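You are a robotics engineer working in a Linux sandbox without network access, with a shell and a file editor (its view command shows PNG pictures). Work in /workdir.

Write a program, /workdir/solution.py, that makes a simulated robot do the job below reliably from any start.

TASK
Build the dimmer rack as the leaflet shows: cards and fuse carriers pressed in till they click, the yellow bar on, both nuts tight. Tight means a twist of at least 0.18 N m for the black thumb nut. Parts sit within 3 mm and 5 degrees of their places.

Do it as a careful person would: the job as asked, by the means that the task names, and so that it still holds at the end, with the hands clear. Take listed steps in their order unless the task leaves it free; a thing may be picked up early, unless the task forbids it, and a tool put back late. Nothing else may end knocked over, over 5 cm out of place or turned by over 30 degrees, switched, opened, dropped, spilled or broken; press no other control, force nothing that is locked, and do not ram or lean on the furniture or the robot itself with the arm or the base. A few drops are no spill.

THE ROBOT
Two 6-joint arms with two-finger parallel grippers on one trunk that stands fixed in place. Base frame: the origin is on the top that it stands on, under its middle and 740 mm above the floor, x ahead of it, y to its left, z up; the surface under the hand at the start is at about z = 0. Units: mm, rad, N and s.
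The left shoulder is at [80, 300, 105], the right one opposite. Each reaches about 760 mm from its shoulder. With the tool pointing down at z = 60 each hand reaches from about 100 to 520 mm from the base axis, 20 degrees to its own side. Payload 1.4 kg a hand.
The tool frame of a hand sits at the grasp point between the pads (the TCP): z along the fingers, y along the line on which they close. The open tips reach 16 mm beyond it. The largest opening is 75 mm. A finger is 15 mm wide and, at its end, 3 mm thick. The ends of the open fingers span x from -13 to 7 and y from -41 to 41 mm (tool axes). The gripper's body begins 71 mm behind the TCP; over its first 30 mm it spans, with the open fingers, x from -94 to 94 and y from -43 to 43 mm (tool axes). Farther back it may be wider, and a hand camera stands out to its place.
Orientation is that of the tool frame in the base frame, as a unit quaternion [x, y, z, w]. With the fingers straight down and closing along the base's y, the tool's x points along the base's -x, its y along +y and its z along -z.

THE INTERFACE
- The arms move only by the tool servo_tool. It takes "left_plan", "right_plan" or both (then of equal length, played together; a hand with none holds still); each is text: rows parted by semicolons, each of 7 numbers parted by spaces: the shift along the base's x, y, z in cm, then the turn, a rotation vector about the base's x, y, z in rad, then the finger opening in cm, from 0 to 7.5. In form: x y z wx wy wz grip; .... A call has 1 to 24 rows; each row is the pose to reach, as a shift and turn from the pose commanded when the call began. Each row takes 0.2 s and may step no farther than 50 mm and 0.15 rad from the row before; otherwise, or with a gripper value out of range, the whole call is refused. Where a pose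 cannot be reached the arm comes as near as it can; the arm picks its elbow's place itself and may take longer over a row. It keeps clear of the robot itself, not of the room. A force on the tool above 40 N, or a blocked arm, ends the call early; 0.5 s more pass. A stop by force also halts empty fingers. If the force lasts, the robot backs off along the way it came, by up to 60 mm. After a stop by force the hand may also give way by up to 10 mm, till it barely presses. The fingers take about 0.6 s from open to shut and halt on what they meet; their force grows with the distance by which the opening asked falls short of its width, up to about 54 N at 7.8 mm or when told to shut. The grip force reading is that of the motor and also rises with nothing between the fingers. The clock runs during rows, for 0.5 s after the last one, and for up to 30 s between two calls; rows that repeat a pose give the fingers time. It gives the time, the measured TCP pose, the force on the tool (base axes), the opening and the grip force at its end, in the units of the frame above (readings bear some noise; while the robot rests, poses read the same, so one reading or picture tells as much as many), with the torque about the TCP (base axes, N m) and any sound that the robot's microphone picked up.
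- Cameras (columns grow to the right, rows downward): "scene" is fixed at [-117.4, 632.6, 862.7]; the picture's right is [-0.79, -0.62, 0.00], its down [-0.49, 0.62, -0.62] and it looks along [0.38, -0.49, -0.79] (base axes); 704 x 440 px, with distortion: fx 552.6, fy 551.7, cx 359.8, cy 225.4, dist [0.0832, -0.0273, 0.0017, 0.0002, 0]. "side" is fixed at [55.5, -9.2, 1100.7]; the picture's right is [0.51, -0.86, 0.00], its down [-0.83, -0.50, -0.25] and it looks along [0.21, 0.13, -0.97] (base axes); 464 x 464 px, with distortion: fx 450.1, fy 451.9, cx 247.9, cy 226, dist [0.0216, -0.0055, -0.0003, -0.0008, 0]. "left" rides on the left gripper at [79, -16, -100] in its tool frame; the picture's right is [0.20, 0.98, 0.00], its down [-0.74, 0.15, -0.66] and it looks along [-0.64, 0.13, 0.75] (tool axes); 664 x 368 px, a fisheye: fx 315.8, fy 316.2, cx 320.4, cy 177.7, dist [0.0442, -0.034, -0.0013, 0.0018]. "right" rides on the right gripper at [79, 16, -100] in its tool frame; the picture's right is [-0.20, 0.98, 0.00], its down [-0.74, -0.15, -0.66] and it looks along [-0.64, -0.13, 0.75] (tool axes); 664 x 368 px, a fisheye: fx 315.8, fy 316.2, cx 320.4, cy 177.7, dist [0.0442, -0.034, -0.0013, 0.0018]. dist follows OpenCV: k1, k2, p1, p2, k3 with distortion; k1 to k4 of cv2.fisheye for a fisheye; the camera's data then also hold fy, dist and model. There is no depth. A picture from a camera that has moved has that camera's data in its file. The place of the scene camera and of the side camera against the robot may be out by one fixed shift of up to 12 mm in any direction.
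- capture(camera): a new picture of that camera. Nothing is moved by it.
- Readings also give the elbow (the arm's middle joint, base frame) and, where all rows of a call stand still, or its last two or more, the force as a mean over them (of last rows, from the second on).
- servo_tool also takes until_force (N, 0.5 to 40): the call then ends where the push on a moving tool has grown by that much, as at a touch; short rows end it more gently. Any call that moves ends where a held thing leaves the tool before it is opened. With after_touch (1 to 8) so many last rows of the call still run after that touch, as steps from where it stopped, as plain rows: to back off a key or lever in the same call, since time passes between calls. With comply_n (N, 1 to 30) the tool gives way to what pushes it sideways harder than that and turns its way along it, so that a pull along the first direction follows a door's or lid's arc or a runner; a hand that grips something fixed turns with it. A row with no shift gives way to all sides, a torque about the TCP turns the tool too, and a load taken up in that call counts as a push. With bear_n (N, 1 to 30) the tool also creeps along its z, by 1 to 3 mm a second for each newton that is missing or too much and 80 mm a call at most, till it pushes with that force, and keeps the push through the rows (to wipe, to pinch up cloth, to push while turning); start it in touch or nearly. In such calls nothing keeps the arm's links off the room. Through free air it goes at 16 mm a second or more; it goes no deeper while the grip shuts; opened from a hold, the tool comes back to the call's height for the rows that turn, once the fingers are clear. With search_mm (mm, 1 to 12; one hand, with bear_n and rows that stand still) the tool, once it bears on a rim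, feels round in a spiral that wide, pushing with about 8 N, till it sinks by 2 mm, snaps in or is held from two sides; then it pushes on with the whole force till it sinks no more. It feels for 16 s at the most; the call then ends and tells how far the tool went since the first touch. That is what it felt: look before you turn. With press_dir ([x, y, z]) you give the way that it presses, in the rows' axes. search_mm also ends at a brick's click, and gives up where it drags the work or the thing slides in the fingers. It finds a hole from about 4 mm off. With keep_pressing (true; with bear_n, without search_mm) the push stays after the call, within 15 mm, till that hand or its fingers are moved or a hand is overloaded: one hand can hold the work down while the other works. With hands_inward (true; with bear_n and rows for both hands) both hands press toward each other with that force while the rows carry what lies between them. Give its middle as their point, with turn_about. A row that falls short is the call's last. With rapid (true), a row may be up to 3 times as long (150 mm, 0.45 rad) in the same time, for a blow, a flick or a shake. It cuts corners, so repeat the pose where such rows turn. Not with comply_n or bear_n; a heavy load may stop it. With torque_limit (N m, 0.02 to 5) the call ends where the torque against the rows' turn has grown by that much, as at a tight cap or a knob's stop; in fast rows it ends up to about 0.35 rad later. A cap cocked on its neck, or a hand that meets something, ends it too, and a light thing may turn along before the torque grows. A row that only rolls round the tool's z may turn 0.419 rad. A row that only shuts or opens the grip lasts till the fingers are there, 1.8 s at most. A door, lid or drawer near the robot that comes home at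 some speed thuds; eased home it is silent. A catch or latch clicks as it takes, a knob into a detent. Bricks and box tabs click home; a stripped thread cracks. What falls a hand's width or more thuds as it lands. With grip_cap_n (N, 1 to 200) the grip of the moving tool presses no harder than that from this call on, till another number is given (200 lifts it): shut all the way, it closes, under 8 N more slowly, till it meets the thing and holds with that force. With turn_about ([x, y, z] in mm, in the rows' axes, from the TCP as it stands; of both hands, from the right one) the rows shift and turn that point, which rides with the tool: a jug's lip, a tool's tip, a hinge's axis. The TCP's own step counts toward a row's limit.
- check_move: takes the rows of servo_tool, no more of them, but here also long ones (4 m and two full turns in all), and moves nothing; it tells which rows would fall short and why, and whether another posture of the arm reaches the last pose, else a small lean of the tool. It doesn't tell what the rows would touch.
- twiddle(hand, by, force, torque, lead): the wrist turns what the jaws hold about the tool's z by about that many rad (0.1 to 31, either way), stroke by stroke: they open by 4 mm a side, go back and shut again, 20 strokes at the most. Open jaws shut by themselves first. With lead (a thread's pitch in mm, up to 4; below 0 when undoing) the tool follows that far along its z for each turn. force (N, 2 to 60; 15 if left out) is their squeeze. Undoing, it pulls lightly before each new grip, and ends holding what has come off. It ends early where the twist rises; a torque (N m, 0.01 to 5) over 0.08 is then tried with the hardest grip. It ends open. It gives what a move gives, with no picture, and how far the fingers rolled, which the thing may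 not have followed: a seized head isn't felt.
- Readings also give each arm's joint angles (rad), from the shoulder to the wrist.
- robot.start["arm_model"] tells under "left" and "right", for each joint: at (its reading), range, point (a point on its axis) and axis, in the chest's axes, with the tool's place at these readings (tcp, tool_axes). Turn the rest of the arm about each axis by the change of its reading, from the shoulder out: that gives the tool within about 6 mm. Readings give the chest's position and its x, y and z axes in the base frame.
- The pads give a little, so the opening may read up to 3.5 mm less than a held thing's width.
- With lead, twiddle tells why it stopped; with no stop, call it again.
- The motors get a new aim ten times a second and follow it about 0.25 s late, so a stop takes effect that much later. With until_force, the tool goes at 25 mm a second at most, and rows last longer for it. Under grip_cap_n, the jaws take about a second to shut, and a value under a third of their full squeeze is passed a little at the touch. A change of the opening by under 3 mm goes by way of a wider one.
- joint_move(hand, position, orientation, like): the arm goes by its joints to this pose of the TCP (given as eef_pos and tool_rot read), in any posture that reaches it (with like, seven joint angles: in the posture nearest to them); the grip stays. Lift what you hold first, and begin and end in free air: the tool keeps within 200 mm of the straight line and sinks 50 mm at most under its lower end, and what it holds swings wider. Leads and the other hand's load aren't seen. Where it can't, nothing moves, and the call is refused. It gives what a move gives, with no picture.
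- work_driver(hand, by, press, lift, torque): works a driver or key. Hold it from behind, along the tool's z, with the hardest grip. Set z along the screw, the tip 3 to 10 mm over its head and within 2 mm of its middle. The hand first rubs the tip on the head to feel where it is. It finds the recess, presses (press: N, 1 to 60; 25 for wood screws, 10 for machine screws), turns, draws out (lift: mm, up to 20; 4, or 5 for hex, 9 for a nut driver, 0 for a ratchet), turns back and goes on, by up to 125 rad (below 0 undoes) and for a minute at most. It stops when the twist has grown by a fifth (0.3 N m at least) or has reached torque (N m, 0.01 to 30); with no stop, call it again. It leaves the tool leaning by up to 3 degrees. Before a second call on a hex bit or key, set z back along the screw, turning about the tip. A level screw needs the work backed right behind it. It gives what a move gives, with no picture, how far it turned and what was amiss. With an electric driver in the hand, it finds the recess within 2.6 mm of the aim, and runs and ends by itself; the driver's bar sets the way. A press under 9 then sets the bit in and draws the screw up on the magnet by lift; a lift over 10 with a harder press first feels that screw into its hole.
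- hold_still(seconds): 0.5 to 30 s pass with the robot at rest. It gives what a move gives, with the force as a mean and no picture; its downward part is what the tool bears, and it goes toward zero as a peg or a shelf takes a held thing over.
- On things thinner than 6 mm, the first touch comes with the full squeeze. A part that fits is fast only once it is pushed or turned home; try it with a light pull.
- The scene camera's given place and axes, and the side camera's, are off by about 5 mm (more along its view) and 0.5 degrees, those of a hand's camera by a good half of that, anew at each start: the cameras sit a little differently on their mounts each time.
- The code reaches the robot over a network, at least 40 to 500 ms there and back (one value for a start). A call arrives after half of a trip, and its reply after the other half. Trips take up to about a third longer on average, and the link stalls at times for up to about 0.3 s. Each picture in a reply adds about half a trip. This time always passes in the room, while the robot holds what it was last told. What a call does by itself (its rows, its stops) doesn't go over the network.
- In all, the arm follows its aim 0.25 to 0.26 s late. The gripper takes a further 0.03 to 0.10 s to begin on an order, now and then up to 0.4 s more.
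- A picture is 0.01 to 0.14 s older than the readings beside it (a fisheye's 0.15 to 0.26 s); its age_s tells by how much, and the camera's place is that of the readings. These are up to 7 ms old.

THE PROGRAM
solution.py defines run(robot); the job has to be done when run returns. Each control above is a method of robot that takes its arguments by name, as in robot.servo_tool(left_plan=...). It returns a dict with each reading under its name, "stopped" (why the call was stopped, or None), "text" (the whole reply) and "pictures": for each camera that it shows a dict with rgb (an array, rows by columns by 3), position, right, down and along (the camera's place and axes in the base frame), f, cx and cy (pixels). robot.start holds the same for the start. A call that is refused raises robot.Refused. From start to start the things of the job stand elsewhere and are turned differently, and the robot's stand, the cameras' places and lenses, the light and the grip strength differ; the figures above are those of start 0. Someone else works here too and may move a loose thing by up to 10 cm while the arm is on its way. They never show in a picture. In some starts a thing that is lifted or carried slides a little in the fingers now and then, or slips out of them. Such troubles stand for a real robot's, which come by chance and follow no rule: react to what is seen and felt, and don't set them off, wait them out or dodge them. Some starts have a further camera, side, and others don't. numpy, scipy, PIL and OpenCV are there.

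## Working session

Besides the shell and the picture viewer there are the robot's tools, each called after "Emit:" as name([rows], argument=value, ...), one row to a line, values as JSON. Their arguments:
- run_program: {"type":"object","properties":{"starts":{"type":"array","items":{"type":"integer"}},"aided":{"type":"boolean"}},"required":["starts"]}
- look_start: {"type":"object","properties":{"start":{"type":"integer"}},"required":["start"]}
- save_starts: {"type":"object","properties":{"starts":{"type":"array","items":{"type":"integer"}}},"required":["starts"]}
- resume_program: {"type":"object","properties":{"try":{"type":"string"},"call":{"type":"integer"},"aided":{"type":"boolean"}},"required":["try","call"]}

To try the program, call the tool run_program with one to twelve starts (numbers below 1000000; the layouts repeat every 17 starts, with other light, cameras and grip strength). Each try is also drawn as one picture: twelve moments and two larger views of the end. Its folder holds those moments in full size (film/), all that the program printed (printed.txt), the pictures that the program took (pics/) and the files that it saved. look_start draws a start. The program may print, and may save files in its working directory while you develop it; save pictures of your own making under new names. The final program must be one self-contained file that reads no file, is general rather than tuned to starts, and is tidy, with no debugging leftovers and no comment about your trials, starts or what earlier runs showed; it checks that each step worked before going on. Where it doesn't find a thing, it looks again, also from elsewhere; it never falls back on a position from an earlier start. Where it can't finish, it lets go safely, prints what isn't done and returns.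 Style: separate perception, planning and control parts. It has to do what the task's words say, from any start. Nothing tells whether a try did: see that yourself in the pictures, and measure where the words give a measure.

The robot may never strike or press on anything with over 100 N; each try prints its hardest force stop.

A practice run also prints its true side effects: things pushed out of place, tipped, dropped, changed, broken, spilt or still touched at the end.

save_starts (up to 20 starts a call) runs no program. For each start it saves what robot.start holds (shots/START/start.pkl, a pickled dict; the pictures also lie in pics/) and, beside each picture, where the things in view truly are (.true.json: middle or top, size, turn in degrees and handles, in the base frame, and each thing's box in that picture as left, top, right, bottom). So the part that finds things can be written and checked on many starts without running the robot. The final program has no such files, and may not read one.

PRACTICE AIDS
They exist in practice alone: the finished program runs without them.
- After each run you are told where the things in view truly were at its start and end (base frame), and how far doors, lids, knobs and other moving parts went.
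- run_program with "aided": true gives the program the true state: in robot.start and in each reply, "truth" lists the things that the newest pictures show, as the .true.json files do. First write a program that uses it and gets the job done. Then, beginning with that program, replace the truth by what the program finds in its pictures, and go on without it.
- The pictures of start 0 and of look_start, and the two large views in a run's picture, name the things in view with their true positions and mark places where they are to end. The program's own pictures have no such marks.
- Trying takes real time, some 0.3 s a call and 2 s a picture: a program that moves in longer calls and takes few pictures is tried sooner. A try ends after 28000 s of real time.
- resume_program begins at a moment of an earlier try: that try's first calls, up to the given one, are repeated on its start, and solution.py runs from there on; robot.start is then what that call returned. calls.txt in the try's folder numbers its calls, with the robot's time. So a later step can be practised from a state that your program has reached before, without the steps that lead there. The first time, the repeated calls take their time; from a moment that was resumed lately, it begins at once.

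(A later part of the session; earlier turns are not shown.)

View /workdir/tmp/a.png

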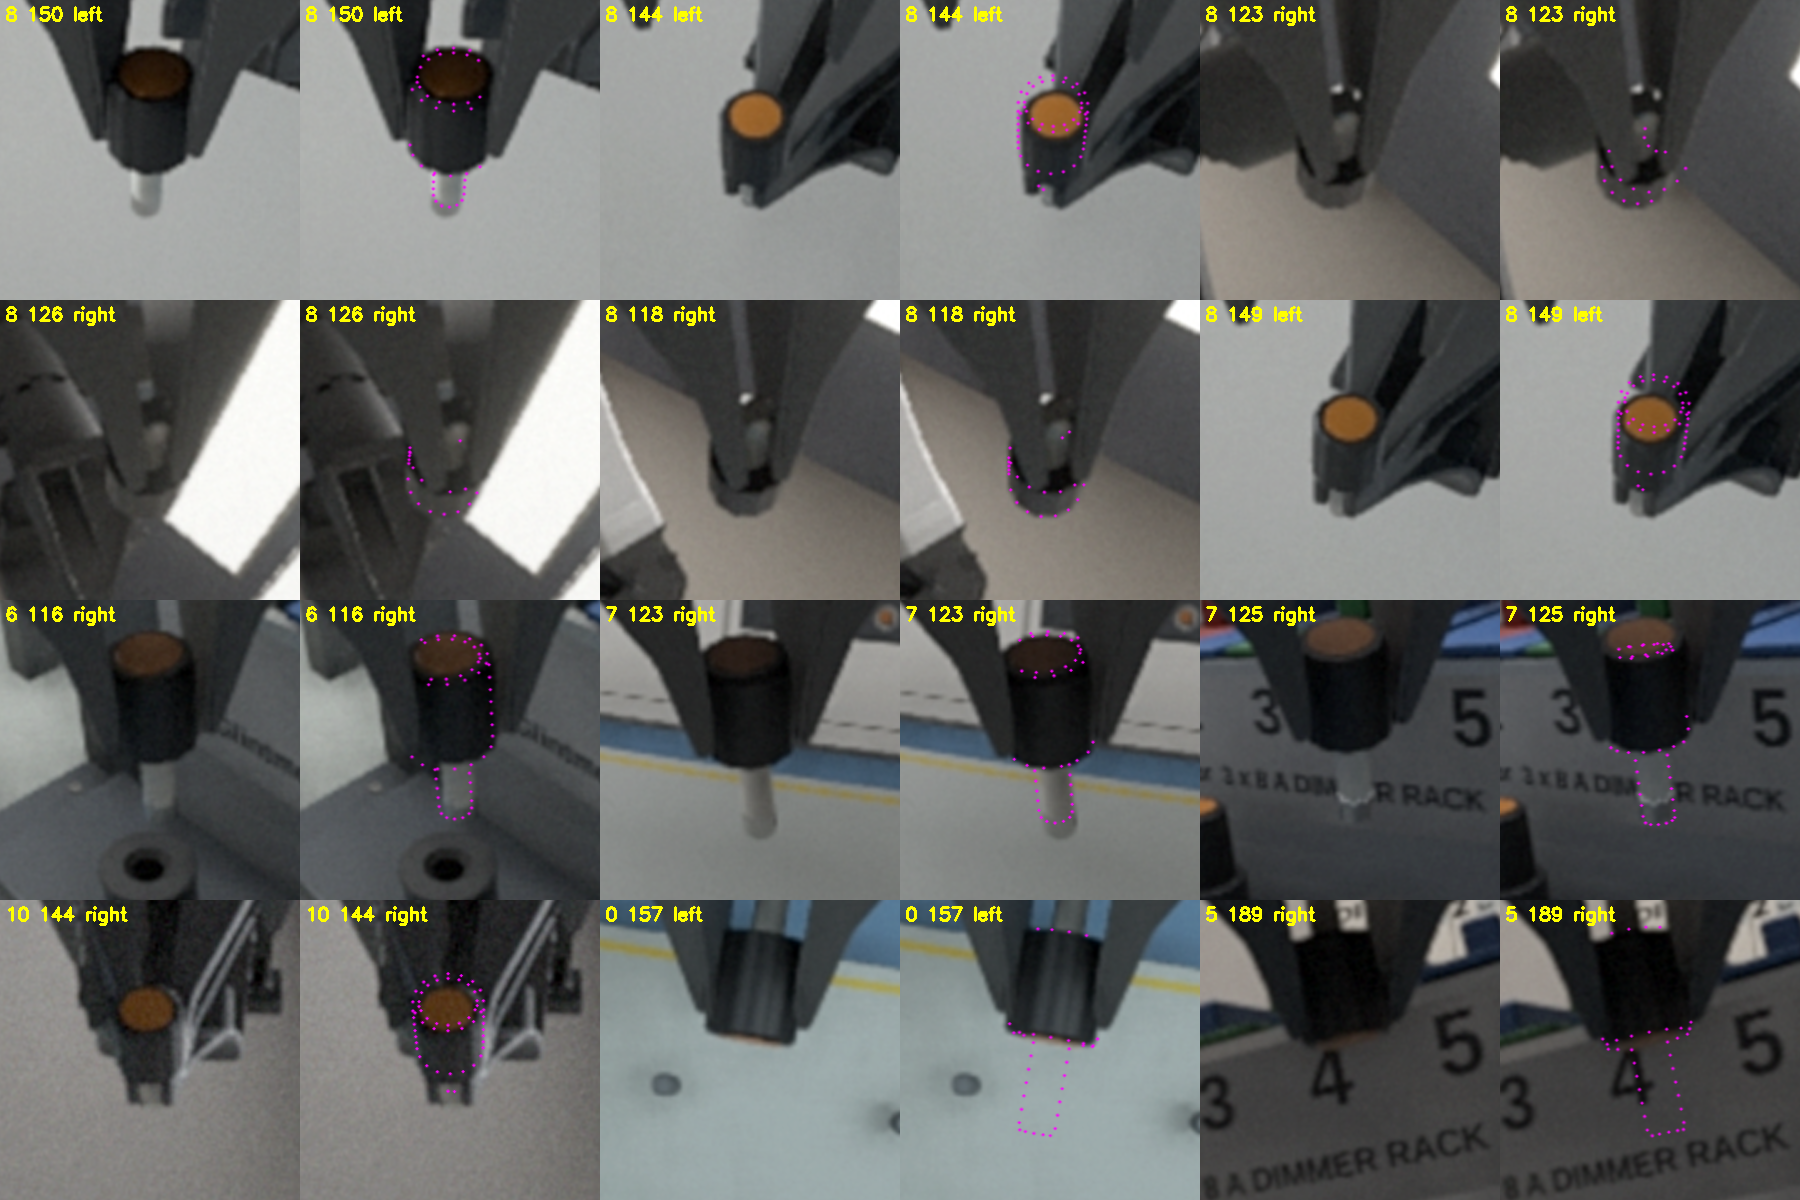

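```bash
cd /workdir; wc -l src/*.py; ls dev tmp | head -120; cat tmp/ed.py; cat dev/build.py dev/hooks.py
```

```text
   173 src/a_base.py
   249 src/b_shapes.py
   266 src/c_view.py
   162 src/d_calib.py
   205 src/d_find.py
   180 src/e_scene.py
   158 src/f_plan.py
   295 src/f_plan2.py
   148 src/g_control.py
   166 src/h_job.py
   128 src/i_handle.py
   193 src/j_fit.py
   100 src/k_job.py
  2423 total
dev:
allfind.sh
ba.py
build.py
ex1.py
ex2.py
ex3.py
ex4.py
ex5.py
ex6.py
exlib.py
explore_common.py
fake.py
findtest.py
fits.py
gauge.py
geo.py
geofit.py
hooks.py
kfit.py
layouts.py
lg.sh
load.py
mos.py
mosaic.py
old
partdata.py
plot.py
point.py
relocate.py
replay.py
sheet.py
train.py
x_nut.py
x_self.py

tmp:
a.png
b.png
c.py
c1.py
c2.py
e1.py
e2.py
e3.py
ed.py
f.txt
f1.txt
f2.txt
f3.py
f4.py
fing.py
found_006_start0.pkl
found_006_start11.pkl
found_007_start1.pkl
found_007_start15.pkl
found_007_start2.pkl
found_007_start3.pkl
found_007_start4.pkl
found_007_start5.pkl
found_007_start6.pkl
found_007_start8.pkl
found_007_start9.pkl
g.py
g2.py
g3.py
g4.py
k0.py
k1.py
k2.py
leaf_006_start0.pkl
leaf_006_start11.pkl
leaf_007_start1.pkl
leaf_007_start15.pkl
leaf_007_start2.pkl
leaf_007_start3.pkl
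leaf_007_start4.pkl
leaf_007_start5.pkl
leaf_007_start6.pkl
leaf_007_start8.pkl
leaf_007_start9.pkl
load.txt
m0.png
m1.png
m1.py
m2.png
mon.txt
mont.py
mont2.py
p1.py
p2.py
p3.py
q1.py
r1.txt
r2.txt
s1.py
s2.py
s3.py
s4.py
s5.py
s6.py
s7.py
self.pkl
selfx.pkl
servo.pkl
t.py
t1.py
t2.py
t3.py
v1.py
v2.py
v3.py
v4.py
v5.py
w.py
why.py
z.py
def sub(f,a,b,n=1):
    f='/workdir/src/'+f+'.py';s=open(f).read();assert s.count(a)==n,(f,s.count(a),a[:60]);open(f,'w').write(s.replace(a,b))
# build.py [hooks] [extra ...] [START=word,word ...] [RUN@CALL[=word,word]]
import glob,sys,pickle,base64,zlib
src=''.join(open(f).read() for f in sorted(glob.glob('/workdir/src/*.py')))
if len(sys.argv)==1: src=''.join(l for l in src.splitlines(True) if '# DEV' not in l)
subsets={}
for a in sys.argv[1:]:
    if '@' in a:
        a,_,only=a.partition('=');run,n=a.split('@');S=pickle.load(open(f'/workdir/runs/{run}/dev.pkl','rb'))['points'][int(n)];S['n']=int(n);S['only']=only and only.split(',')
        src+='\nRESUME=%r\n'%base64.b64encode(zlib.compress(pickle.dumps(S)))
    elif '=' in a:
        s,w=a.split('=');st=pickle.load(open(f'/workdir/shots/{s}/start.pkl','rb'));subsets[tuple(round(v) for v in st['pictures']['scene']['position'])]=w.split(',')
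if subsets: src+='\nSUBSETS=%r\n'%subsets
for a in sys.argv[1:]:
    if '@' not in a and '=' not in a: src+='\n\n'+open(f'/workdir/dev/{a}.py').read()
open('/workdir/solution.py','w').write(src)
compile(src,'solution.py','exec');print(len(src.splitlines()),'lines')
# ---- development only: logs everything to files
import pickle,traceback,sys,time,base64,zlib
np.set_printoptions(precision=2,suppress=True,linewidth=200)
DEV=dict(views=[],calls=[],log=open('dev.txt','w'),n=0,scene=None,truth=None,t0=time.time(),points={})
RESUME=globals().get('RESUME');SUBSETS=globals().get('SUBSETS',{})
def log(*a):
    print('[%d c%d v%d cpu%.0f]'%(time.time()-DEV['t0'],DEV['n'],len(DEV['views']),time.process_time()),*a,file=DEV['log'],flush=True)
def true_of(word,near=None):
    return [(t['centre'],t.get('yaw'),t.get('tilt')) for t in DEV['truth'] or [] if word in t['name']]
def true_near(arm,p=None):
    p=arm.tool[:3,3] if arm else p;B=inv(DEV['scene'].models['left'].stand);out=[]
    for t in DEV['truth'] or []:
        if any(w in t['name'] for w in('card','fuse','nut','bar')): out.append((np.linalg.norm((np.array(t['centre'])-apply(B,p))*[1,1,.3]),t['name'][:5],t['centre'],t.get('yaw'),t.get('tilt')))
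    return min(out)[1:] if out else ''
LIMIT=globals().get('LIMIT',3300)
class TimeUp(BaseException): pass
class Spy:
    def __init__(s,r): s._r=r;s.start=dict(r.start);s.Refused=r.Refused;DEV['truth']=r.start.get('truth')
    def __getattr__(s,name):
        def f(**kw):
            if time.time()-DEV['t0']>LIMIT: raise TimeUp()
            try: rep=getattr(s._r,name)(**kw)
            except s.Refused as e:
                log('REFUSED',name,str(e)[:300]);raise
            DEV['n']+=1
            if rep.get('truth'): DEV['truth']=rep['truth']
            DEV['calls'].append((name,kw,{k:v for k,v in rep.items() if k not in('pictures','text')}))
            if name!='capture':
                h=kw.get('hand') or('left' if 'left_plan' in kw else 'right')
                odd={k:v for k,v in rep.items() if not k.startswith(('left_','right_','chest','stop')) and k not in('pictures','text','truth','time') and 'joints allow' not in k}
                log('   ',name,h,{k:(v.count(';')+1 if k.endswith('plan') else v) for k,v in kw.items()},'t',rep.get('time'),'F',rep.get(h+'_mean force',rep.get(h+'_force')),'Mz',rep.get(h+'_ft_torque')[2],'gap',rep.get(h+'_finger_gap'),rep.get(h+'_finger_force'),rep['stopped'] or '',odd or '')
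            return rep
        return f
_snap=Scene.snap
def snap(self,hand):
    DEV['scene']=self;v=_snap(self,hand);v.number=len(DEV['views']);v.truth=DEV['truth']
    v.parts=[(p.kind,self.pose_of(p)) for p in self.parts];v.call=DEV['n'];DEV['views'].append(v);return v
Scene.snap=snap
def state(sc):
    return dict(models={h:dict(x=m.x,stand=m.stand,sightings=list(m.sightings),finger_sighting=m.finger_sighting) for h,m in sc.models.items()},leaflet=[T for _,T in sc.leaflet],white=dict(sc.white),
        parts=[{k:(v and v.name if k=='place' else v) for k,v in vars(p).items() if k!='body'} for p in sc.parts],lens=DEV['lens'],rng=sc.rng.bit_generator.state,
        arms={h:{k:(v and sc.parts.index(v) if k=='load' else list(v) if k=='offsets' else v) for k,v in vars(a).items() if k not in('robot','model','arms')} for h,a in sc.arms.items()})
def restore(sc,S):
    for h,m in sc.models.items():
        d=S['models'][h];m.stand=d['stand'];m.sightings=list(d['sightings']);m.finger_sighting=d['finger_sighting'];m.adopt(d['x'])
    sc.leaflet=[(LEAFLET,T) for T in S['leaflet']];sc.white=S['white'];sc.parts=[];sc.rng.bit_generator.state=S['rng']
    for d in S['parts']:
        p=Part(d['kind'],d['T'],d['information']);vars(p).update(d);p.place=next((q for q in PLACES if q.name==d['place']),None);sc.parts.append(p)
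    for h,a in sc.arms.items():
        vars(a).update(S['arms'][h]);a.load=None if a.load is None else sc.parts[a.load]
def checkpoint(job,place):
    DEV['points'][DEV['n']]=dict(state(job.scene),place=place.name);log('CHECKPOINT',place.name)
def dump():
    sc=DEV['scene']
    if sc is None: return
    pickle.dump(dict(state(sc),views=[dict(rgb=v.rgb,hand=v.hand,stances=v.stances,camera=v.camera,white=v.white,sighting=v.sighting,truth=v.truth,parts=v.parts,call=v.call) for v in DEV['views']],calls=DEV['calls'],points=DEV['points']),open('dev.pkl','wb'))
_run=run
def run(robot):
    spy=Spy(robot)
    if RESUME:
        S=pickle.loads(zlib.decompress(base64.b64decode(RESUME)));DEV['n']=S['n']
        spy.start['pictures']={h:dict(p,rgb=np.zeros((368,664,3))) for h,p in S['lens'].items()}
        def survey(self):
            restore(self.scene,S);DEV['scene']=self.scene
        Job.survey=survey
        del STEPS[:[any(p.name==S['place'] for p in s) for s in STEPS].index(True)]
        if S.get('only'): STEPS[:]=[[p for p in s if any(w in p.name for w in S['only'])] for s in STEPS]
    else:
        key=tuple(round(v) for v in robot.start['pictures']['scene']['position'])
        if key in SUBSETS: STEPS[:]=[[p for p in s if any(w in p.name for w in SUBSETS[key])] for s in STEPS]
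    DEV['lens']={h:{k:spy.start['pictures'][h][k] for k in('f','fy','cx','cy','dist')} for h in HANDS}
    try: _run(spy)
    except TimeUp: log('TIME UP');print('TIME UP')
    except Exception: log(traceback.format_exc());print(traceback.format_exc()[-300:])
    dump();print('calls',DEV['n'],'views',len(DEV['views']),'cpu %.0f'%time.process_time(),'real %.0f'%(time.time()-DEV['t0']))
def describe(G,g):
    T=G.T[g];return 'w%.0f@%s z%s x%s'%(G.width[g],apply(T,(0,0,10)).round(),T[:3,2].round(1),T[:3,0].round(1))
```

```bash
cd /workdir; cat src/a_base.py src/b_shapes.py
```

```text
import collections
import functools
import math

import cv2
import numpy as np
from scipy import ndimage
from scipy.sparse.csgraph import dijkstra
from scipy.spatial import ConvexHull
from scipy.spatial.transform import Rotation

# =====================================================================================
# Geometry helpers (mm, rad; poses are 4 x 4 matrices)
# =====================================================================================

EX, EY, EZ = np.eye(3)
ORIGIN = np.eye(4)
HANDS = ("left", "right")


def other_hand(hand):
    return "right" if hand == "left" else "left"


def unit(v):
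    v = np.asarray(v, float)
    return v / np.maximum(np.linalg.norm(v, axis=-1, keepdims=True), 1e-12)


def rot(vector):
    return Rotation.from_rotvec(np.asarray(vector, float)).as_matrix()


def rotvec(matrix):
    return Rotation.from_matrix(matrix).as_rotvec()


def pose(R=np.eye(3), p=(0.0, 0.0, 0.0)):
    R, p = np.asarray(R, float), np.asarray(p, float)
    T = np.zeros(np.broadcast_shapes(R.shape[:-2], p.shape[:-1]) + (4, 4))
    T[..., :3, :3], T[..., :3, 3], T[..., 3, 3] = R, p, 1.0
    return T


def shift(x=0.0, y=0.0, z=0.0):
    return pose(p=(x, y, z))


def spin(axis, angle):
    return pose(rot(np.multiply.outer(angle, axis)))


def inv(T):
    R = np.swapaxes(T[..., :3, :3], -1, -2)
    return pose(R, -(R @ T[..., :3, 3:])[..., 0])


def apply(T, points):
    """Points (n x 3) moved by a pose, or by each of a stack of poses."""
    points = np.asarray(points, float)
    if points.ndim == 1:
        return T[..., :3, :3] @ points + T[..., :3, 3]
    return points @ np.swapaxes(T[..., :3, :3], -1, -2) + T[..., None, :3, 3]


def moved(T, by):
    """The pose shifted along the axes that it is given in."""
    return pose(T[..., :3, :3], T[..., :3, 3] + by)


def small(step):
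    """The pose for a shift and a rotation vector, given as six numbers."""
    step = np.asarray(step, float)
    return pose(rot(step[..., 3:].reshape(-1, 3)).reshape(step.shape[:-1] + (3, 3)), step[..., :3])


def six(T):
    return np.concatenate([T[..., :3, 3], rotvec(T[..., :3, :3].reshape(-1, 3, 3)).reshape(T.shape[:-2] + (3,))], -1)


def frame(z, y_hint):
    """Axes with the given z and a y as near to the hint as can be."""
    z = unit(z)
    x = unit(np.cross(y_hint, z))
    return np.stack([x, np.cross(z, x), np.broadcast_to(z, x.shape)], axis=-1)


def gap_between(A, B):
    """Distance and angle between two poses."""
    cosine = ((A[..., :3, :3] * B[..., :3, :3]).sum(axis=(-1, -2)) - 1) / 2
    return np.linalg.norm(A[..., :3, 3] - B[..., :3, 3], axis=-1), np.arccos(np.clip(cosine, -1, 1))


def blend(A, B, share):
    turn = rotvec(B[:3, :3] @ A[:3, :3].T)
    share = np.asarray(share, float)
    return pose(rot(np.multiply.outer(share, turn)) @ A[:3, :3],
                A[:3, 3] + np.multiply.outer(share, B[:3, 3] - A[:3, 3]))


# =====================================================================================
# Arm kinematics. Both arms use one convention: yaw, three pitches, wrist yaw, roll.
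# =====================================================================================

ARM_BASE = {"left": np.array([60.0, 300.0, 105.0]), "right": np.array([60.0, -300.0, 105.0])}
SHOULDER_OUT, UPPER_ARM, FOREARM, WRIST_LINK = 20.0, 264.0, (245.0, 60.0), 74.0
WRIST_TO_TCP = np.array([44.0, 0.0, 166.3])
TOOL_AT_ZERO = np.array([[0.0, 0.0, 1.0], [0.0, 1.0, 0.0], [-1.0, 0.0, 0.0]])
JOINT_LOW = np.array([-2.5, -1.5359, -1.5359, -1.5359, -1.5359, -2.0595])
JOINT_HIGH = np.array([2.5, 2.0595, 1.4835, 1.5359, 1.5359, 2.0595])


def axis_turn(axis, angle):
    c, s = np.cos(angle), np.sin(angle)
    i, j = (axis + 1) % 3, (axis + 2) % 3
    R = np.zeros(np.shape(angle) + (3, 3))
    R[..., axis, axis], R[..., i, i], R[..., j, j], R[..., i, j], R[..., j, i] = 1.0, c, c, -s, s
    return R


def arm_chain(hand, q):
    """Shoulder, elbow, forearm end and wrist points, the joint axes and the tool's pose."""
    q = np.asarray(q, float)
    R1 = axis_turn(2, q[..., 0])
    R2 = R1 @ axis_turn(1, q[..., 1])
    R3 = R2 @ axis_turn(1, q[..., 2])
    R4 = R3 @ axis_turn(1, q[..., 3])
    R5 = R4 @ axis_turn(2, q[..., 4])
    tool = R5 @ axis_turn(0, q[..., 5]) @ TOOL_AT_ZERO
    shoulder = ARM_BASE[hand] + SHOULDER_OUT * R1[..., 0]
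    elbow = shoulder + UPPER_ARM * R2[..., 2]
    fore = elbow + FOREARM[0] * R3[..., 0] + FOREARM[1] * R3[..., 2]
    wrist = fore + WRIST_LINK * R4[..., 0]
    points = np.stack([shoulder, elbow, fore, wrist], axis=-2)
    axes = np.stack([R1[..., 2], R1[..., 1], R1[..., 1], R1[..., 1], R4[..., 2], R5[..., 0]], axis=-2)
    return points, axes, pose(tool, wrist + tool @ WRIST_TO_TCP)


def forward(hand, q):
    return arm_chain(hand, q)[2]


def inverse(hand, T):
    """Joint angles for tool poses, and their least distance from a joint's end (below 0: out of reach)."""
    R = T[..., :3, :3]
    wrist = T[..., :3, 3] - R @ WRIST_TO_TCP - ARM_BASE[hand]
    yaw = np.arctan2(wrist[..., 1], wrist[..., 0])
    M = axis_turn(2, -yaw) @ R @ TOOL_AT_ZERO.T
    wrist_yaw = np.arcsin(np.clip(M[..., 1, 0], -1, 1))
    pitch = np.arctan2(-M[..., 2, 0], M[..., 0, 0])
    pitch = np.where(pitch < -2.0, pitch + 2 * math.pi, pitch)
    roll = np.arctan2(-M[..., 1, 2], M[..., 1, 1])
    out = np.hypot(wrist[..., 0], wrist[..., 1]) - SHOULDER_OUT - WRIST_LINK * np.cos(pitch)
    up = wrist[..., 2] + WRIST_LINK * np.sin(pitch)
    span, fore = np.hypot(out, up), math.hypot(*FOREARM)
    cosine = (span ** 2 - UPPER_ARM ** 2 - fore ** 2) / (2 * UPPER_ARM * fore)
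    bend = np.arccos(np.clip(cosine, -1, 1))
    shoulder = np.arctan2(out, up) - np.arctan2(fore * np.sin(bend), UPPER_ARM + fore * np.cos(bend))
    elbow = bend - math.atan2(FOREARM[0], FOREARM[1])
    q = np.stack([yaw, shoulder, elbow, pitch - shoulder - elbow, wrist_yaw, roll], axis=-1)
    margin = np.minimum(q - JOINT_LOW, JOINT_HIGH - q).min(axis=-1)
    return q, np.minimum(margin, np.where(cosine > 0.9, 3.0 * (0.96 - cosine), 1.0))


def gravity_torques(hand, q):
    """The torques (N m) with which the arm's own weight loads its joints."""
    points, axes, tool = arm_chain(hand, q)
    shoulder, elbow, fore, wrist = np.moveaxis(points, -2, 0)
    weights = [(11.8, (shoulder + elbow) / 2), (9.8, (elbow + fore) / 2), (3.9, fore), (3.9, wrist),
               (7.8, apply(tool, (30.0, 0.0, -100.0)))]
    levers = [sum(weight * (at - pivot) for weight, at in weights[first:]) for pivot, first in
              zip((shoulder, shoulder, elbow, fore, wrist, wrist), (0, 0, 1, 3, 4, 4))]
    return (np.cross(np.stack(levers, axis=-2), -EZ) * axes).sum(axis=-1) / 1000


# =====================================================================================
# Shapes of the kit, the bench and the robot, as unions of convex solids.
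# The world frame lies on the bench under the middle of the kitting board, x ahead, z up.
# =====================================================================================

BOARD, MAT, GREY, BLACK, BLUE, RED, GREEN, PCB, YELLOW, GOLD, ORANGE, PINK, METAL, HOLE, ANY = range(15)


class Solid:
    """A convex solid. Its corners give its faces and edges; the top face may have a colour of its own."""

    def __init__(self, corners, colour, top=None, round_=False, traced=True):
        self.corners, self.traced = np.asarray(corners, float), traced
        planes = ConvexHull(self.corners).equations
        self.planes = planes[np.sort(np.unique(planes.round(4) + 0.0, axis=0, return_index=True)[1])]
        self.on_face = np.abs(self.corners @ self.planes[:, :3].T + self.planes[:, 3]).T < 1e-3
        self.colours = np.where(self.planes[:, 2] > 0.99, colour if top is None else top, colour)
        self.edges = []
        for i, j in zip(*np.where(np.triu(self.on_face.astype(int) @ self.on_face.T, 1) == 2)):
            a, b = self.corners[self.on_face[i] & self.on_face[j]]
            smooth = round_ and self.planes[i, :3] @ self.planes[j, :3] > 0.8
            self.edges.append((a, b, self.planes[i, :3], self.planes[j, :3], smooth))

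    def surface(self, step, rng):
        """Points spread over the faces: place, normal, colour and the area that each stands for."""
        rows = []
        for plane, on, colour in zip(self.planes, self.on_face, self.colours):
            corners = self.corners[on]
            along = max((corners[k] - corners[k - 1] for k in range(len(corners))), key=np.linalg.norm)
            along = min((b - a for a, b, n1, n2, _ in self.edges if max(n1 @ plane[:3], n2 @ plane[:3]) > 0.999),
                        key=lambda edge: -abs(unit(edge) @ along))
            axes = frame(plane[:3], along)
            flat = corners @ axes
            low, size = flat.min(axis=0), np.ptp(flat, axis=0)
            counts = np.maximum(np.round(size[:2] / step), 1).astype(int)
            grid = (np.stack(np.meshgrid(*map(np.arange, counts)), -1).reshape(-1, 2)
                    + rng.uniform(0.15, 0.85, (counts.prod(), 2)))
            points = (low + np.c_[grid * size[:2] / counts, np.zeros(len(grid))]) @ axes.T
            inside = (points @ self.planes[:, :3].T + self.planes[:, 3]).max(axis=1) < 1e-2
            rows += [(*p, *plane[:3], colour, size[0] * size[1] / len(grid)) for p in points[inside]]
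        return rows


def box(x, y, z, colour, **more):
    return Solid([(a, b, c) for a in x for b in y for c in z], colour, **more)


def cylinder(x, y, radius, z, colour, sides=16, **more):
    angles = np.arange(sides) * 2 * math.pi / sides
    radius *= 2 / (1 + math.cos(math.pi / sides))
    return Solid([(x + radius * math.cos(a), y + radius * math.sin(a), c) for a in angles for c in z],
                 colour, round_=True, **more)


class Body:
    """A rigid thing: its solids, points along its edges, and rays and distances against it."""

    def __init__(self, solids, edge_step=4.0):
        self.solids = solids
        self.planes = np.concatenate([s.planes for s in solids]).astype(np.float32)
        self.colours = np.concatenate([s.colours for s in solids])
        self.first = np.cumsum([0] + [len(s.planes) for s in solids])
        self.low = np.array([s.corners.min(axis=0) for s in solids])
        self.high = np.array([s.corners.max(axis=0) for s in solids])
        self.corners = np.concatenate([s.corners for s in solids])
        self.middle = (self.low.min(axis=0) + self.high.max(axis=0)) / 2
        self.radius = np.linalg.norm(self.corners - self.middle, axis=1).max()
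        rows = np.zeros((0, 13))
        for a, b, n1, n2, smooth in (edge for s in solids if s.traced for edge in s.edges):
            count = max(int(round(np.linalg.norm(b - a) / edge_step)), 1)
            points = a + np.outer((np.arange(count) + 0.5) / count, b - a)
            rows = np.r_[rows, np.c_[points, np.tile(np.r_[unit(b - a), n1, n2, smooth], (count, 1))]]
        rows = rows[self.distance(rows[:, :3] + 0.2 * (rows[:, 6:9] + rows[:, 9:12]), 2.0) > 0]
        self.edge, self.tangent, self.smooth = rows[:, :3], rows[:, 3:6], rows[:, 12] > 0
        self.sides = rows[:, 6:12].reshape(-1, 2, 3)

    def distance(self, points, within=60.0):
        """Signed distance of points from the body (never too large), at most the given bound."""
        flat = np.asarray(points, np.float32).reshape(-1, 3)
        best = np.full(len(flat), within, np.float32)
        if len(flat):
            x, y, z = np.ascontiguousarray(flat.T)
            low, high = self.low - within, self.high + within
            for k in np.where(((low < flat.max(axis=0)) & (high > flat.min(axis=0))).all(axis=1))[0]:
                near = np.flatnonzero((z < high[k, 2]) & (y > low[k, 1]) & (y < high[k, 1])
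                                      & (x > low[k, 0]) & (x < high[k, 0]) & (z > low[k, 2]))
                planes = self.planes[self.first[k]:self.first[k + 1]]
                outside = planes[:, :3] @ flat[near].T + planes[:, 3:]
                if len(planes) == 6:
                    depth = np.linalg.norm(np.maximum(outside, 0), axis=0) + np.minimum(outside.max(axis=0), 0)
                else:
                    depth = outside.max(axis=0)
                best[near] = np.minimum(best[near], depth)
        return best.reshape(np.shape(points)[:-1])

    def cast(self, origin, rays):
        """How far unit rays from one point go till they meet the body, and which face they meet."""
        depth, face = np.full(len(rays), np.inf), np.zeros(len(rays), int)
        rays = np.asarray(rays, np.float32)
        to_solid = (self.low + self.high) / 2 - origin
        spare = (to_solid ** 2).sum(axis=1) - ((self.high - self.low) ** 2).sum(axis=1) / 4
        aimed = to_solid.astype(np.float32) @ rays.T > np.where(spare > 0, np.sqrt(abs(spare)), -np.inf)[:, None]
        for k in np.where(aimed.any(axis=1))[0]:
            near = np.flatnonzero(aimed[k])
            planes = self.planes[self.first[k]:self.first[k + 1]]
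            slope = planes[:, :3] @ rays[near].T + 1e-12
            reach = -(planes[:, :3] @ origin + planes[:, 3])[:, None] / slope
            entry = np.where(slope < 0, reach, -np.inf)
            enters = entry.max(axis=0)
            hit = (enters > 0) & (enters < np.where(slope > 0, reach, np.inf).min(axis=0)) & (enters < depth[near])
            depth[near[hit]], face[near[hit]] = enters[hit], self.first[k] + entry[:, hit].argmax(axis=0)
        return depth, face


class Skin:
    """Points on the outside of a body, and the area that each shows when seen from each of many sides."""

    def __init__(self, body, step, keep=None):
        rng = np.random.default_rng(0)
        rows = np.array([row for solid in body.solids for row in solid.surface(step, rng)])
        rows = rows[body.distance(rows[:, :3] + 0.3 * rows[:, 3:6], 2.0) > 0]
        rows = np.float32(rows if keep is None else rows[keep(rows[:, :3], rows[:, 3:6], rows[:, 7])])
        self.points, self.normals, self.colours = rows[:, :3], rows[:, 3:6], rows[:, 6].astype(np.int32)
        height, around = np.linspace(-0.995, 0.995, 200), np.arange(200) * 2.39996
        self.sides = np.c_[np.sqrt(1 - height ** 2)[:, None] * np.c_[np.cos(around), np.sin(around)], height]
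        eyes = body.middle + 2000 * self.sides
        self.middle, self.areas = body.middle, rows[:, 7] * np.array(
            [body.cast(eye, unit(self.points + 0.3 * self.normals - eye))[0]
             > np.linalg.norm(self.points - eye, axis=1) - 2 for eye in eyes])


SLOT_X, SLOT_Y, SEAT_Z = -24.0, (60.0, 30.0, 0.0, -30.0, -60.0), 22.0
RACK_TOP, GUIDE_TOP = 102.5, 100.0
STUDS, STUD_TOP = ((-68.0, 104.5), (-68.0, -104.5)), 123.0
SOCKETS, SOCKET_TOP = ((-112.0, 50.0), (-112.0, 0.0), (-112.0, -50.0)), 52.0
BOARD_TOP = 8.0
HANDLE, HANDLE_HALF = np.array([10.0, 0.0, 90.0]), np.array([21.7, 5.6, 10.0])


def fixture_solids():
    """The kitting board with its holders, and the rack's case on it."""
    solids = [box((-150, 150), (-380, 380), (0, BOARD_TOP), BLACK, top=BOARD),
              box((-132, 32), (-120, 120), (BOARD_TOP, 19), GREY),
              box((-130, -80), (-100, 100), (18, 28), GREY),
              box((-80, -76), (-80, 80), (18, GUIDE_TOP), GREY, top=METAL),
              box((28, 32), (-80, 80), (18, GUIDE_TOP), GREY, top=METAL),
              box((-76, 28), (-80, 80), (18, 20), PCB, traced=False)]
    for side in (1, -1):
        solids.append(box((-80, 32), (79.5 * side, 120 * side), (18, RACK_TOP), GREY))
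        for x in ((-139, -112), (13, 39)):
            solids.append(box(x, (101 * side, 127 * side), (BOARD_TOP, 14), GREY, traced=False))
    solids += [cylinder(x, y, 2.8, (RACK_TOP, STUD_TOP), METAL, sides=12) for x, y in STUDS]
    solids += [cylinder(x, y, 10.2, (28, SOCKET_TOP), BLACK) for x, y in SOCKETS]
    solids += [box(x, (y + side * 4, y + side * 8), (20, GUIDE_TOP), METAL)
               for y in SLOT_Y for side in (1, -1) for x in ((-76, -70.5), (22.5, 28))]
    solids += [box((x - 6, x + 6), (y - 6.6, y + 6.6), (BOARD_TOP, 44), GREY)
               for y in (310, 250, 190, -190, -250) for x in (45, -55)]
    solids += [box((-134, -106), (y - 4, y + 4), (BOARD_TOP, 22), GREY, traced=False) for y in (182, 322)]
    solids += [cylinder(-115, y, 11, (BOARD_TOP, 32), PINK) for y in (-265, -305, -345)]
    solids += [cylinder(-115, y, 2.5, (BOARD_TOP, 20), GREY, sides=8, traced=False) for y in (-165, -220)]
    return solids


def card_solids(colour, *components):
    """A card upright: x along its plate, y out of its solder side, z up from the end of its connector."""
    return [box((-50, 50), (-0.9, 0.9), (8, 78), PCB),
            box((-36, 12), (-1.2, 1.2), (0, 8), GOLD),
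            box((-56, 56), (-13, 13), (78, 80), colour),
            box(*zip(HANDLE - HANDLE_HALF, HANDLE + HANDLE_HALF), colour),
            *(box(x, (-height, -0.9), z, tint, traced=False) for x, z, height, tint in components)]


FIXTURE = Body(fixture_solids(), edge_step=6.0)
ROOM = Body([box((-425, 425), (-600, 600), (-200, 0), MAT, traced=False),
             box((425, 900), (-1200, 1200), (-200, 1500), ANY, traced=False),
             box((-1200, 900), (-1200, -600), (-200, 1500), ANY, traced=False),
             box((-425, 425), (610, 1400), (-200, 120), ANY, traced=False),
             box((130, 425), (610, 1400), (0, 280), ANY, traced=False),
             box((-1200, -495), (-600, -470), (-200, 1500), ANY, traced=False)])
LEAFLET = Body([Solid([(x, y, z) for y in (-210, 210) for x, z in ((-96, 0), (96, 0), (96, 265))],
                      ANY, traced=False)])
SHAPES = {
    "power card": Body(card_solids(RED, ((-34, -2), (30, 58), 12.5, BLUE), ((6, 32), (38, 50), 12, BLACK))),
    "control card": Body(card_solids(GREEN, ((-36, 36), (22, 62), 4, ANY))),
    "triac card": Body(card_solids(BLUE, ((-31, -9), (39, 61), 11, ORANGE), ((-30, -10), (22, 30), 9, YELLOW),
                                   ((7, 33), (35, 60), 11, BLACK))),
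    "fuse carrier": Body([cylinder(0, 0, 7.8, (22, 39.9), BLACK), cylinder(0, 0, 6.4, (39.9, 40), ORANGE),
                          cylinder(0, 0, 3.15, (5.5, 22), METAL, sides=12),
                          cylinder(0, 0, 3.15, (0, 5.5), ANY, sides=12, traced=False)], edge_step=2.5),
    "nut": Body([cylinder(0, 0, 12.8, (5, 14.95), BLACK, sides=20), cylinder(0, 0, 7, (0.05, 5), BLACK, sides=12),
                 cylinder(0, 0, 3.3, (0, 15), HOLE, sides=12)], edge_step=2.5),
    "bar": Body([box((-7, 7), (-118, 118), (0, 10), YELLOW)]
                + [cylinder(0, y, 3.5, (-0.05, 10.05), HOLE, sides=12) for _, y in STUDS]),
}
CARDS, ROUND = ("power card", "control card", "triac card"), ("fuse carrier", "nut")
KIT = {"control card": 1, "power card": 1, "triac card": 3, "bar": 1, "fuse carrier": 3, "nut": 2}

# The gripper in the tool's axes. A finger by levels: z, back, front and thickness.
FULL_OPENING, TIP, REACH, PAD_Z = 75.0, 13.0, 14.0, 9.0
FINGER_LEVELS = np.array([(TIP, -6.5, 6.5, 2.0), (-15, -28.5, 7.8, 6.3), (-44, -54, 9.5, 18), (-66, -92, 13, 30)])
LEFT_MOUNT = pose(frame((-0.643, 0.133, 0.7541), (-0.7385, 0.153, -0.6567)), (79.0, -16.3, -100.4))
MOUNT = {"left": LEFT_MOUNT, "right": np.diag([1, -1, 1, 1.0]) @ LEFT_MOUNT @ np.diag([-1, 1, 1, 1.0])}


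def finger_solids(side, out=0.0, grow=0.0, colour=ANY):
    return [Solid([(x, (y + out) * side, z + grow * (z == TIP)) for z, back, front, thick in FINGER_LEVELS[k:k + 2]
                   for x in (back - grow, front + grow) for y in (-grow, thick + grow)], colour, traced=k == 0)
            for k in range(3)]


@functools.cache
def gripper_balls(hand, opening):
    """Balls (x, y, z, radius) that fill the gripper of a hand, or of either one."""
    balls, z = [], REACH - 1.5
    while z > -62:
        back, front, thick = (np.interp(-z, -FINGER_LEVELS[:, 0], FINGER_LEVELS[:, k]) for k in (1, 2, 3))
        radius = max(thick / 2 + 0.3, 1.5)
        count = int(math.ceil((front - back - 2 * radius) / (1.3 * radius + 3))) + 1
        balls += [(x, side * (opening / 2 + radius), z, radius)
                  for x in np.linspace(back + radius, front - radius, count) for side in (1, -1)]
        z -= 0.8 * radius + 3
    y = MOUNT[hand][1, 3] if hand else 0.0
    balls += [(x, b, -76, 17) for x in (-78, -56, -33, -10) for b in (-33, -11, 11, 33)]
    balls += [(-44, 0, c, 34) for c in (-108, -138, -168)] + [(x, y / 2, -112, 13) for x in (0, 20, 40, 60)]
    return np.array(balls + [(82, y + b, -110, 20) for b in (-7, 7)])


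FINGERS = {side: Body(finger_solids(side, grow=0.7)) for side in (1, -1)}
OPEN_FINGERS = Body([s for side in (1, -1) for s in finger_solids(side, FULL_OPENING / 2, colour=BLACK)], 1.5)
PALM = Body([box((-92, 14), (-47, 47), (-90, -58), ANY), box((-78, -10), (-34, 34), (-200, -90), ANY)])
CAMERA_ARM = Body([box((-10, 66), (-20, 20), (-122, -102), ANY), box((62, 100), (-40, 40), (-128, -92), ANY)])
LINKS = [Body([box((-45, 45), (-42, 42), (-42, length + 42), ANY)])
         for length in (UPPER_ARM, math.hypot(*FOREARM), WRIST_LINK, 45.0)]
STAND = Body([cylinder(0, 0, 48, (0, 80), ANY, sides=10), box((-160, 32), (-32, 32), (80, 900), ANY)]
             + [solid for x, y, _ in ARM_BASE.values() for solid in (
                 box((x - 38, x + 38), (y - 102, y + 102), (0, 6), ANY), cylinder(x, y, 42, (0, 135), ANY, sides=10))])


def gripper_things(tool, gap):
    return [(PALM, tool)] + [(FINGERS[side], tool @ shift(y=side * gap / 2)) for side in (1, -1)]


def link_ends(hand, q):
    """Both ends of each link of the arm, the pitch axis, and the tool's pose."""
    points, axes, tool = arm_chain(hand, q)
    motor = points[..., 3:, :] + 45.0 * axes[..., 4:5, :]
    return points, np.concatenate([points[..., 1:, :], motor], axis=-2), axes[..., 1, :], tool
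```

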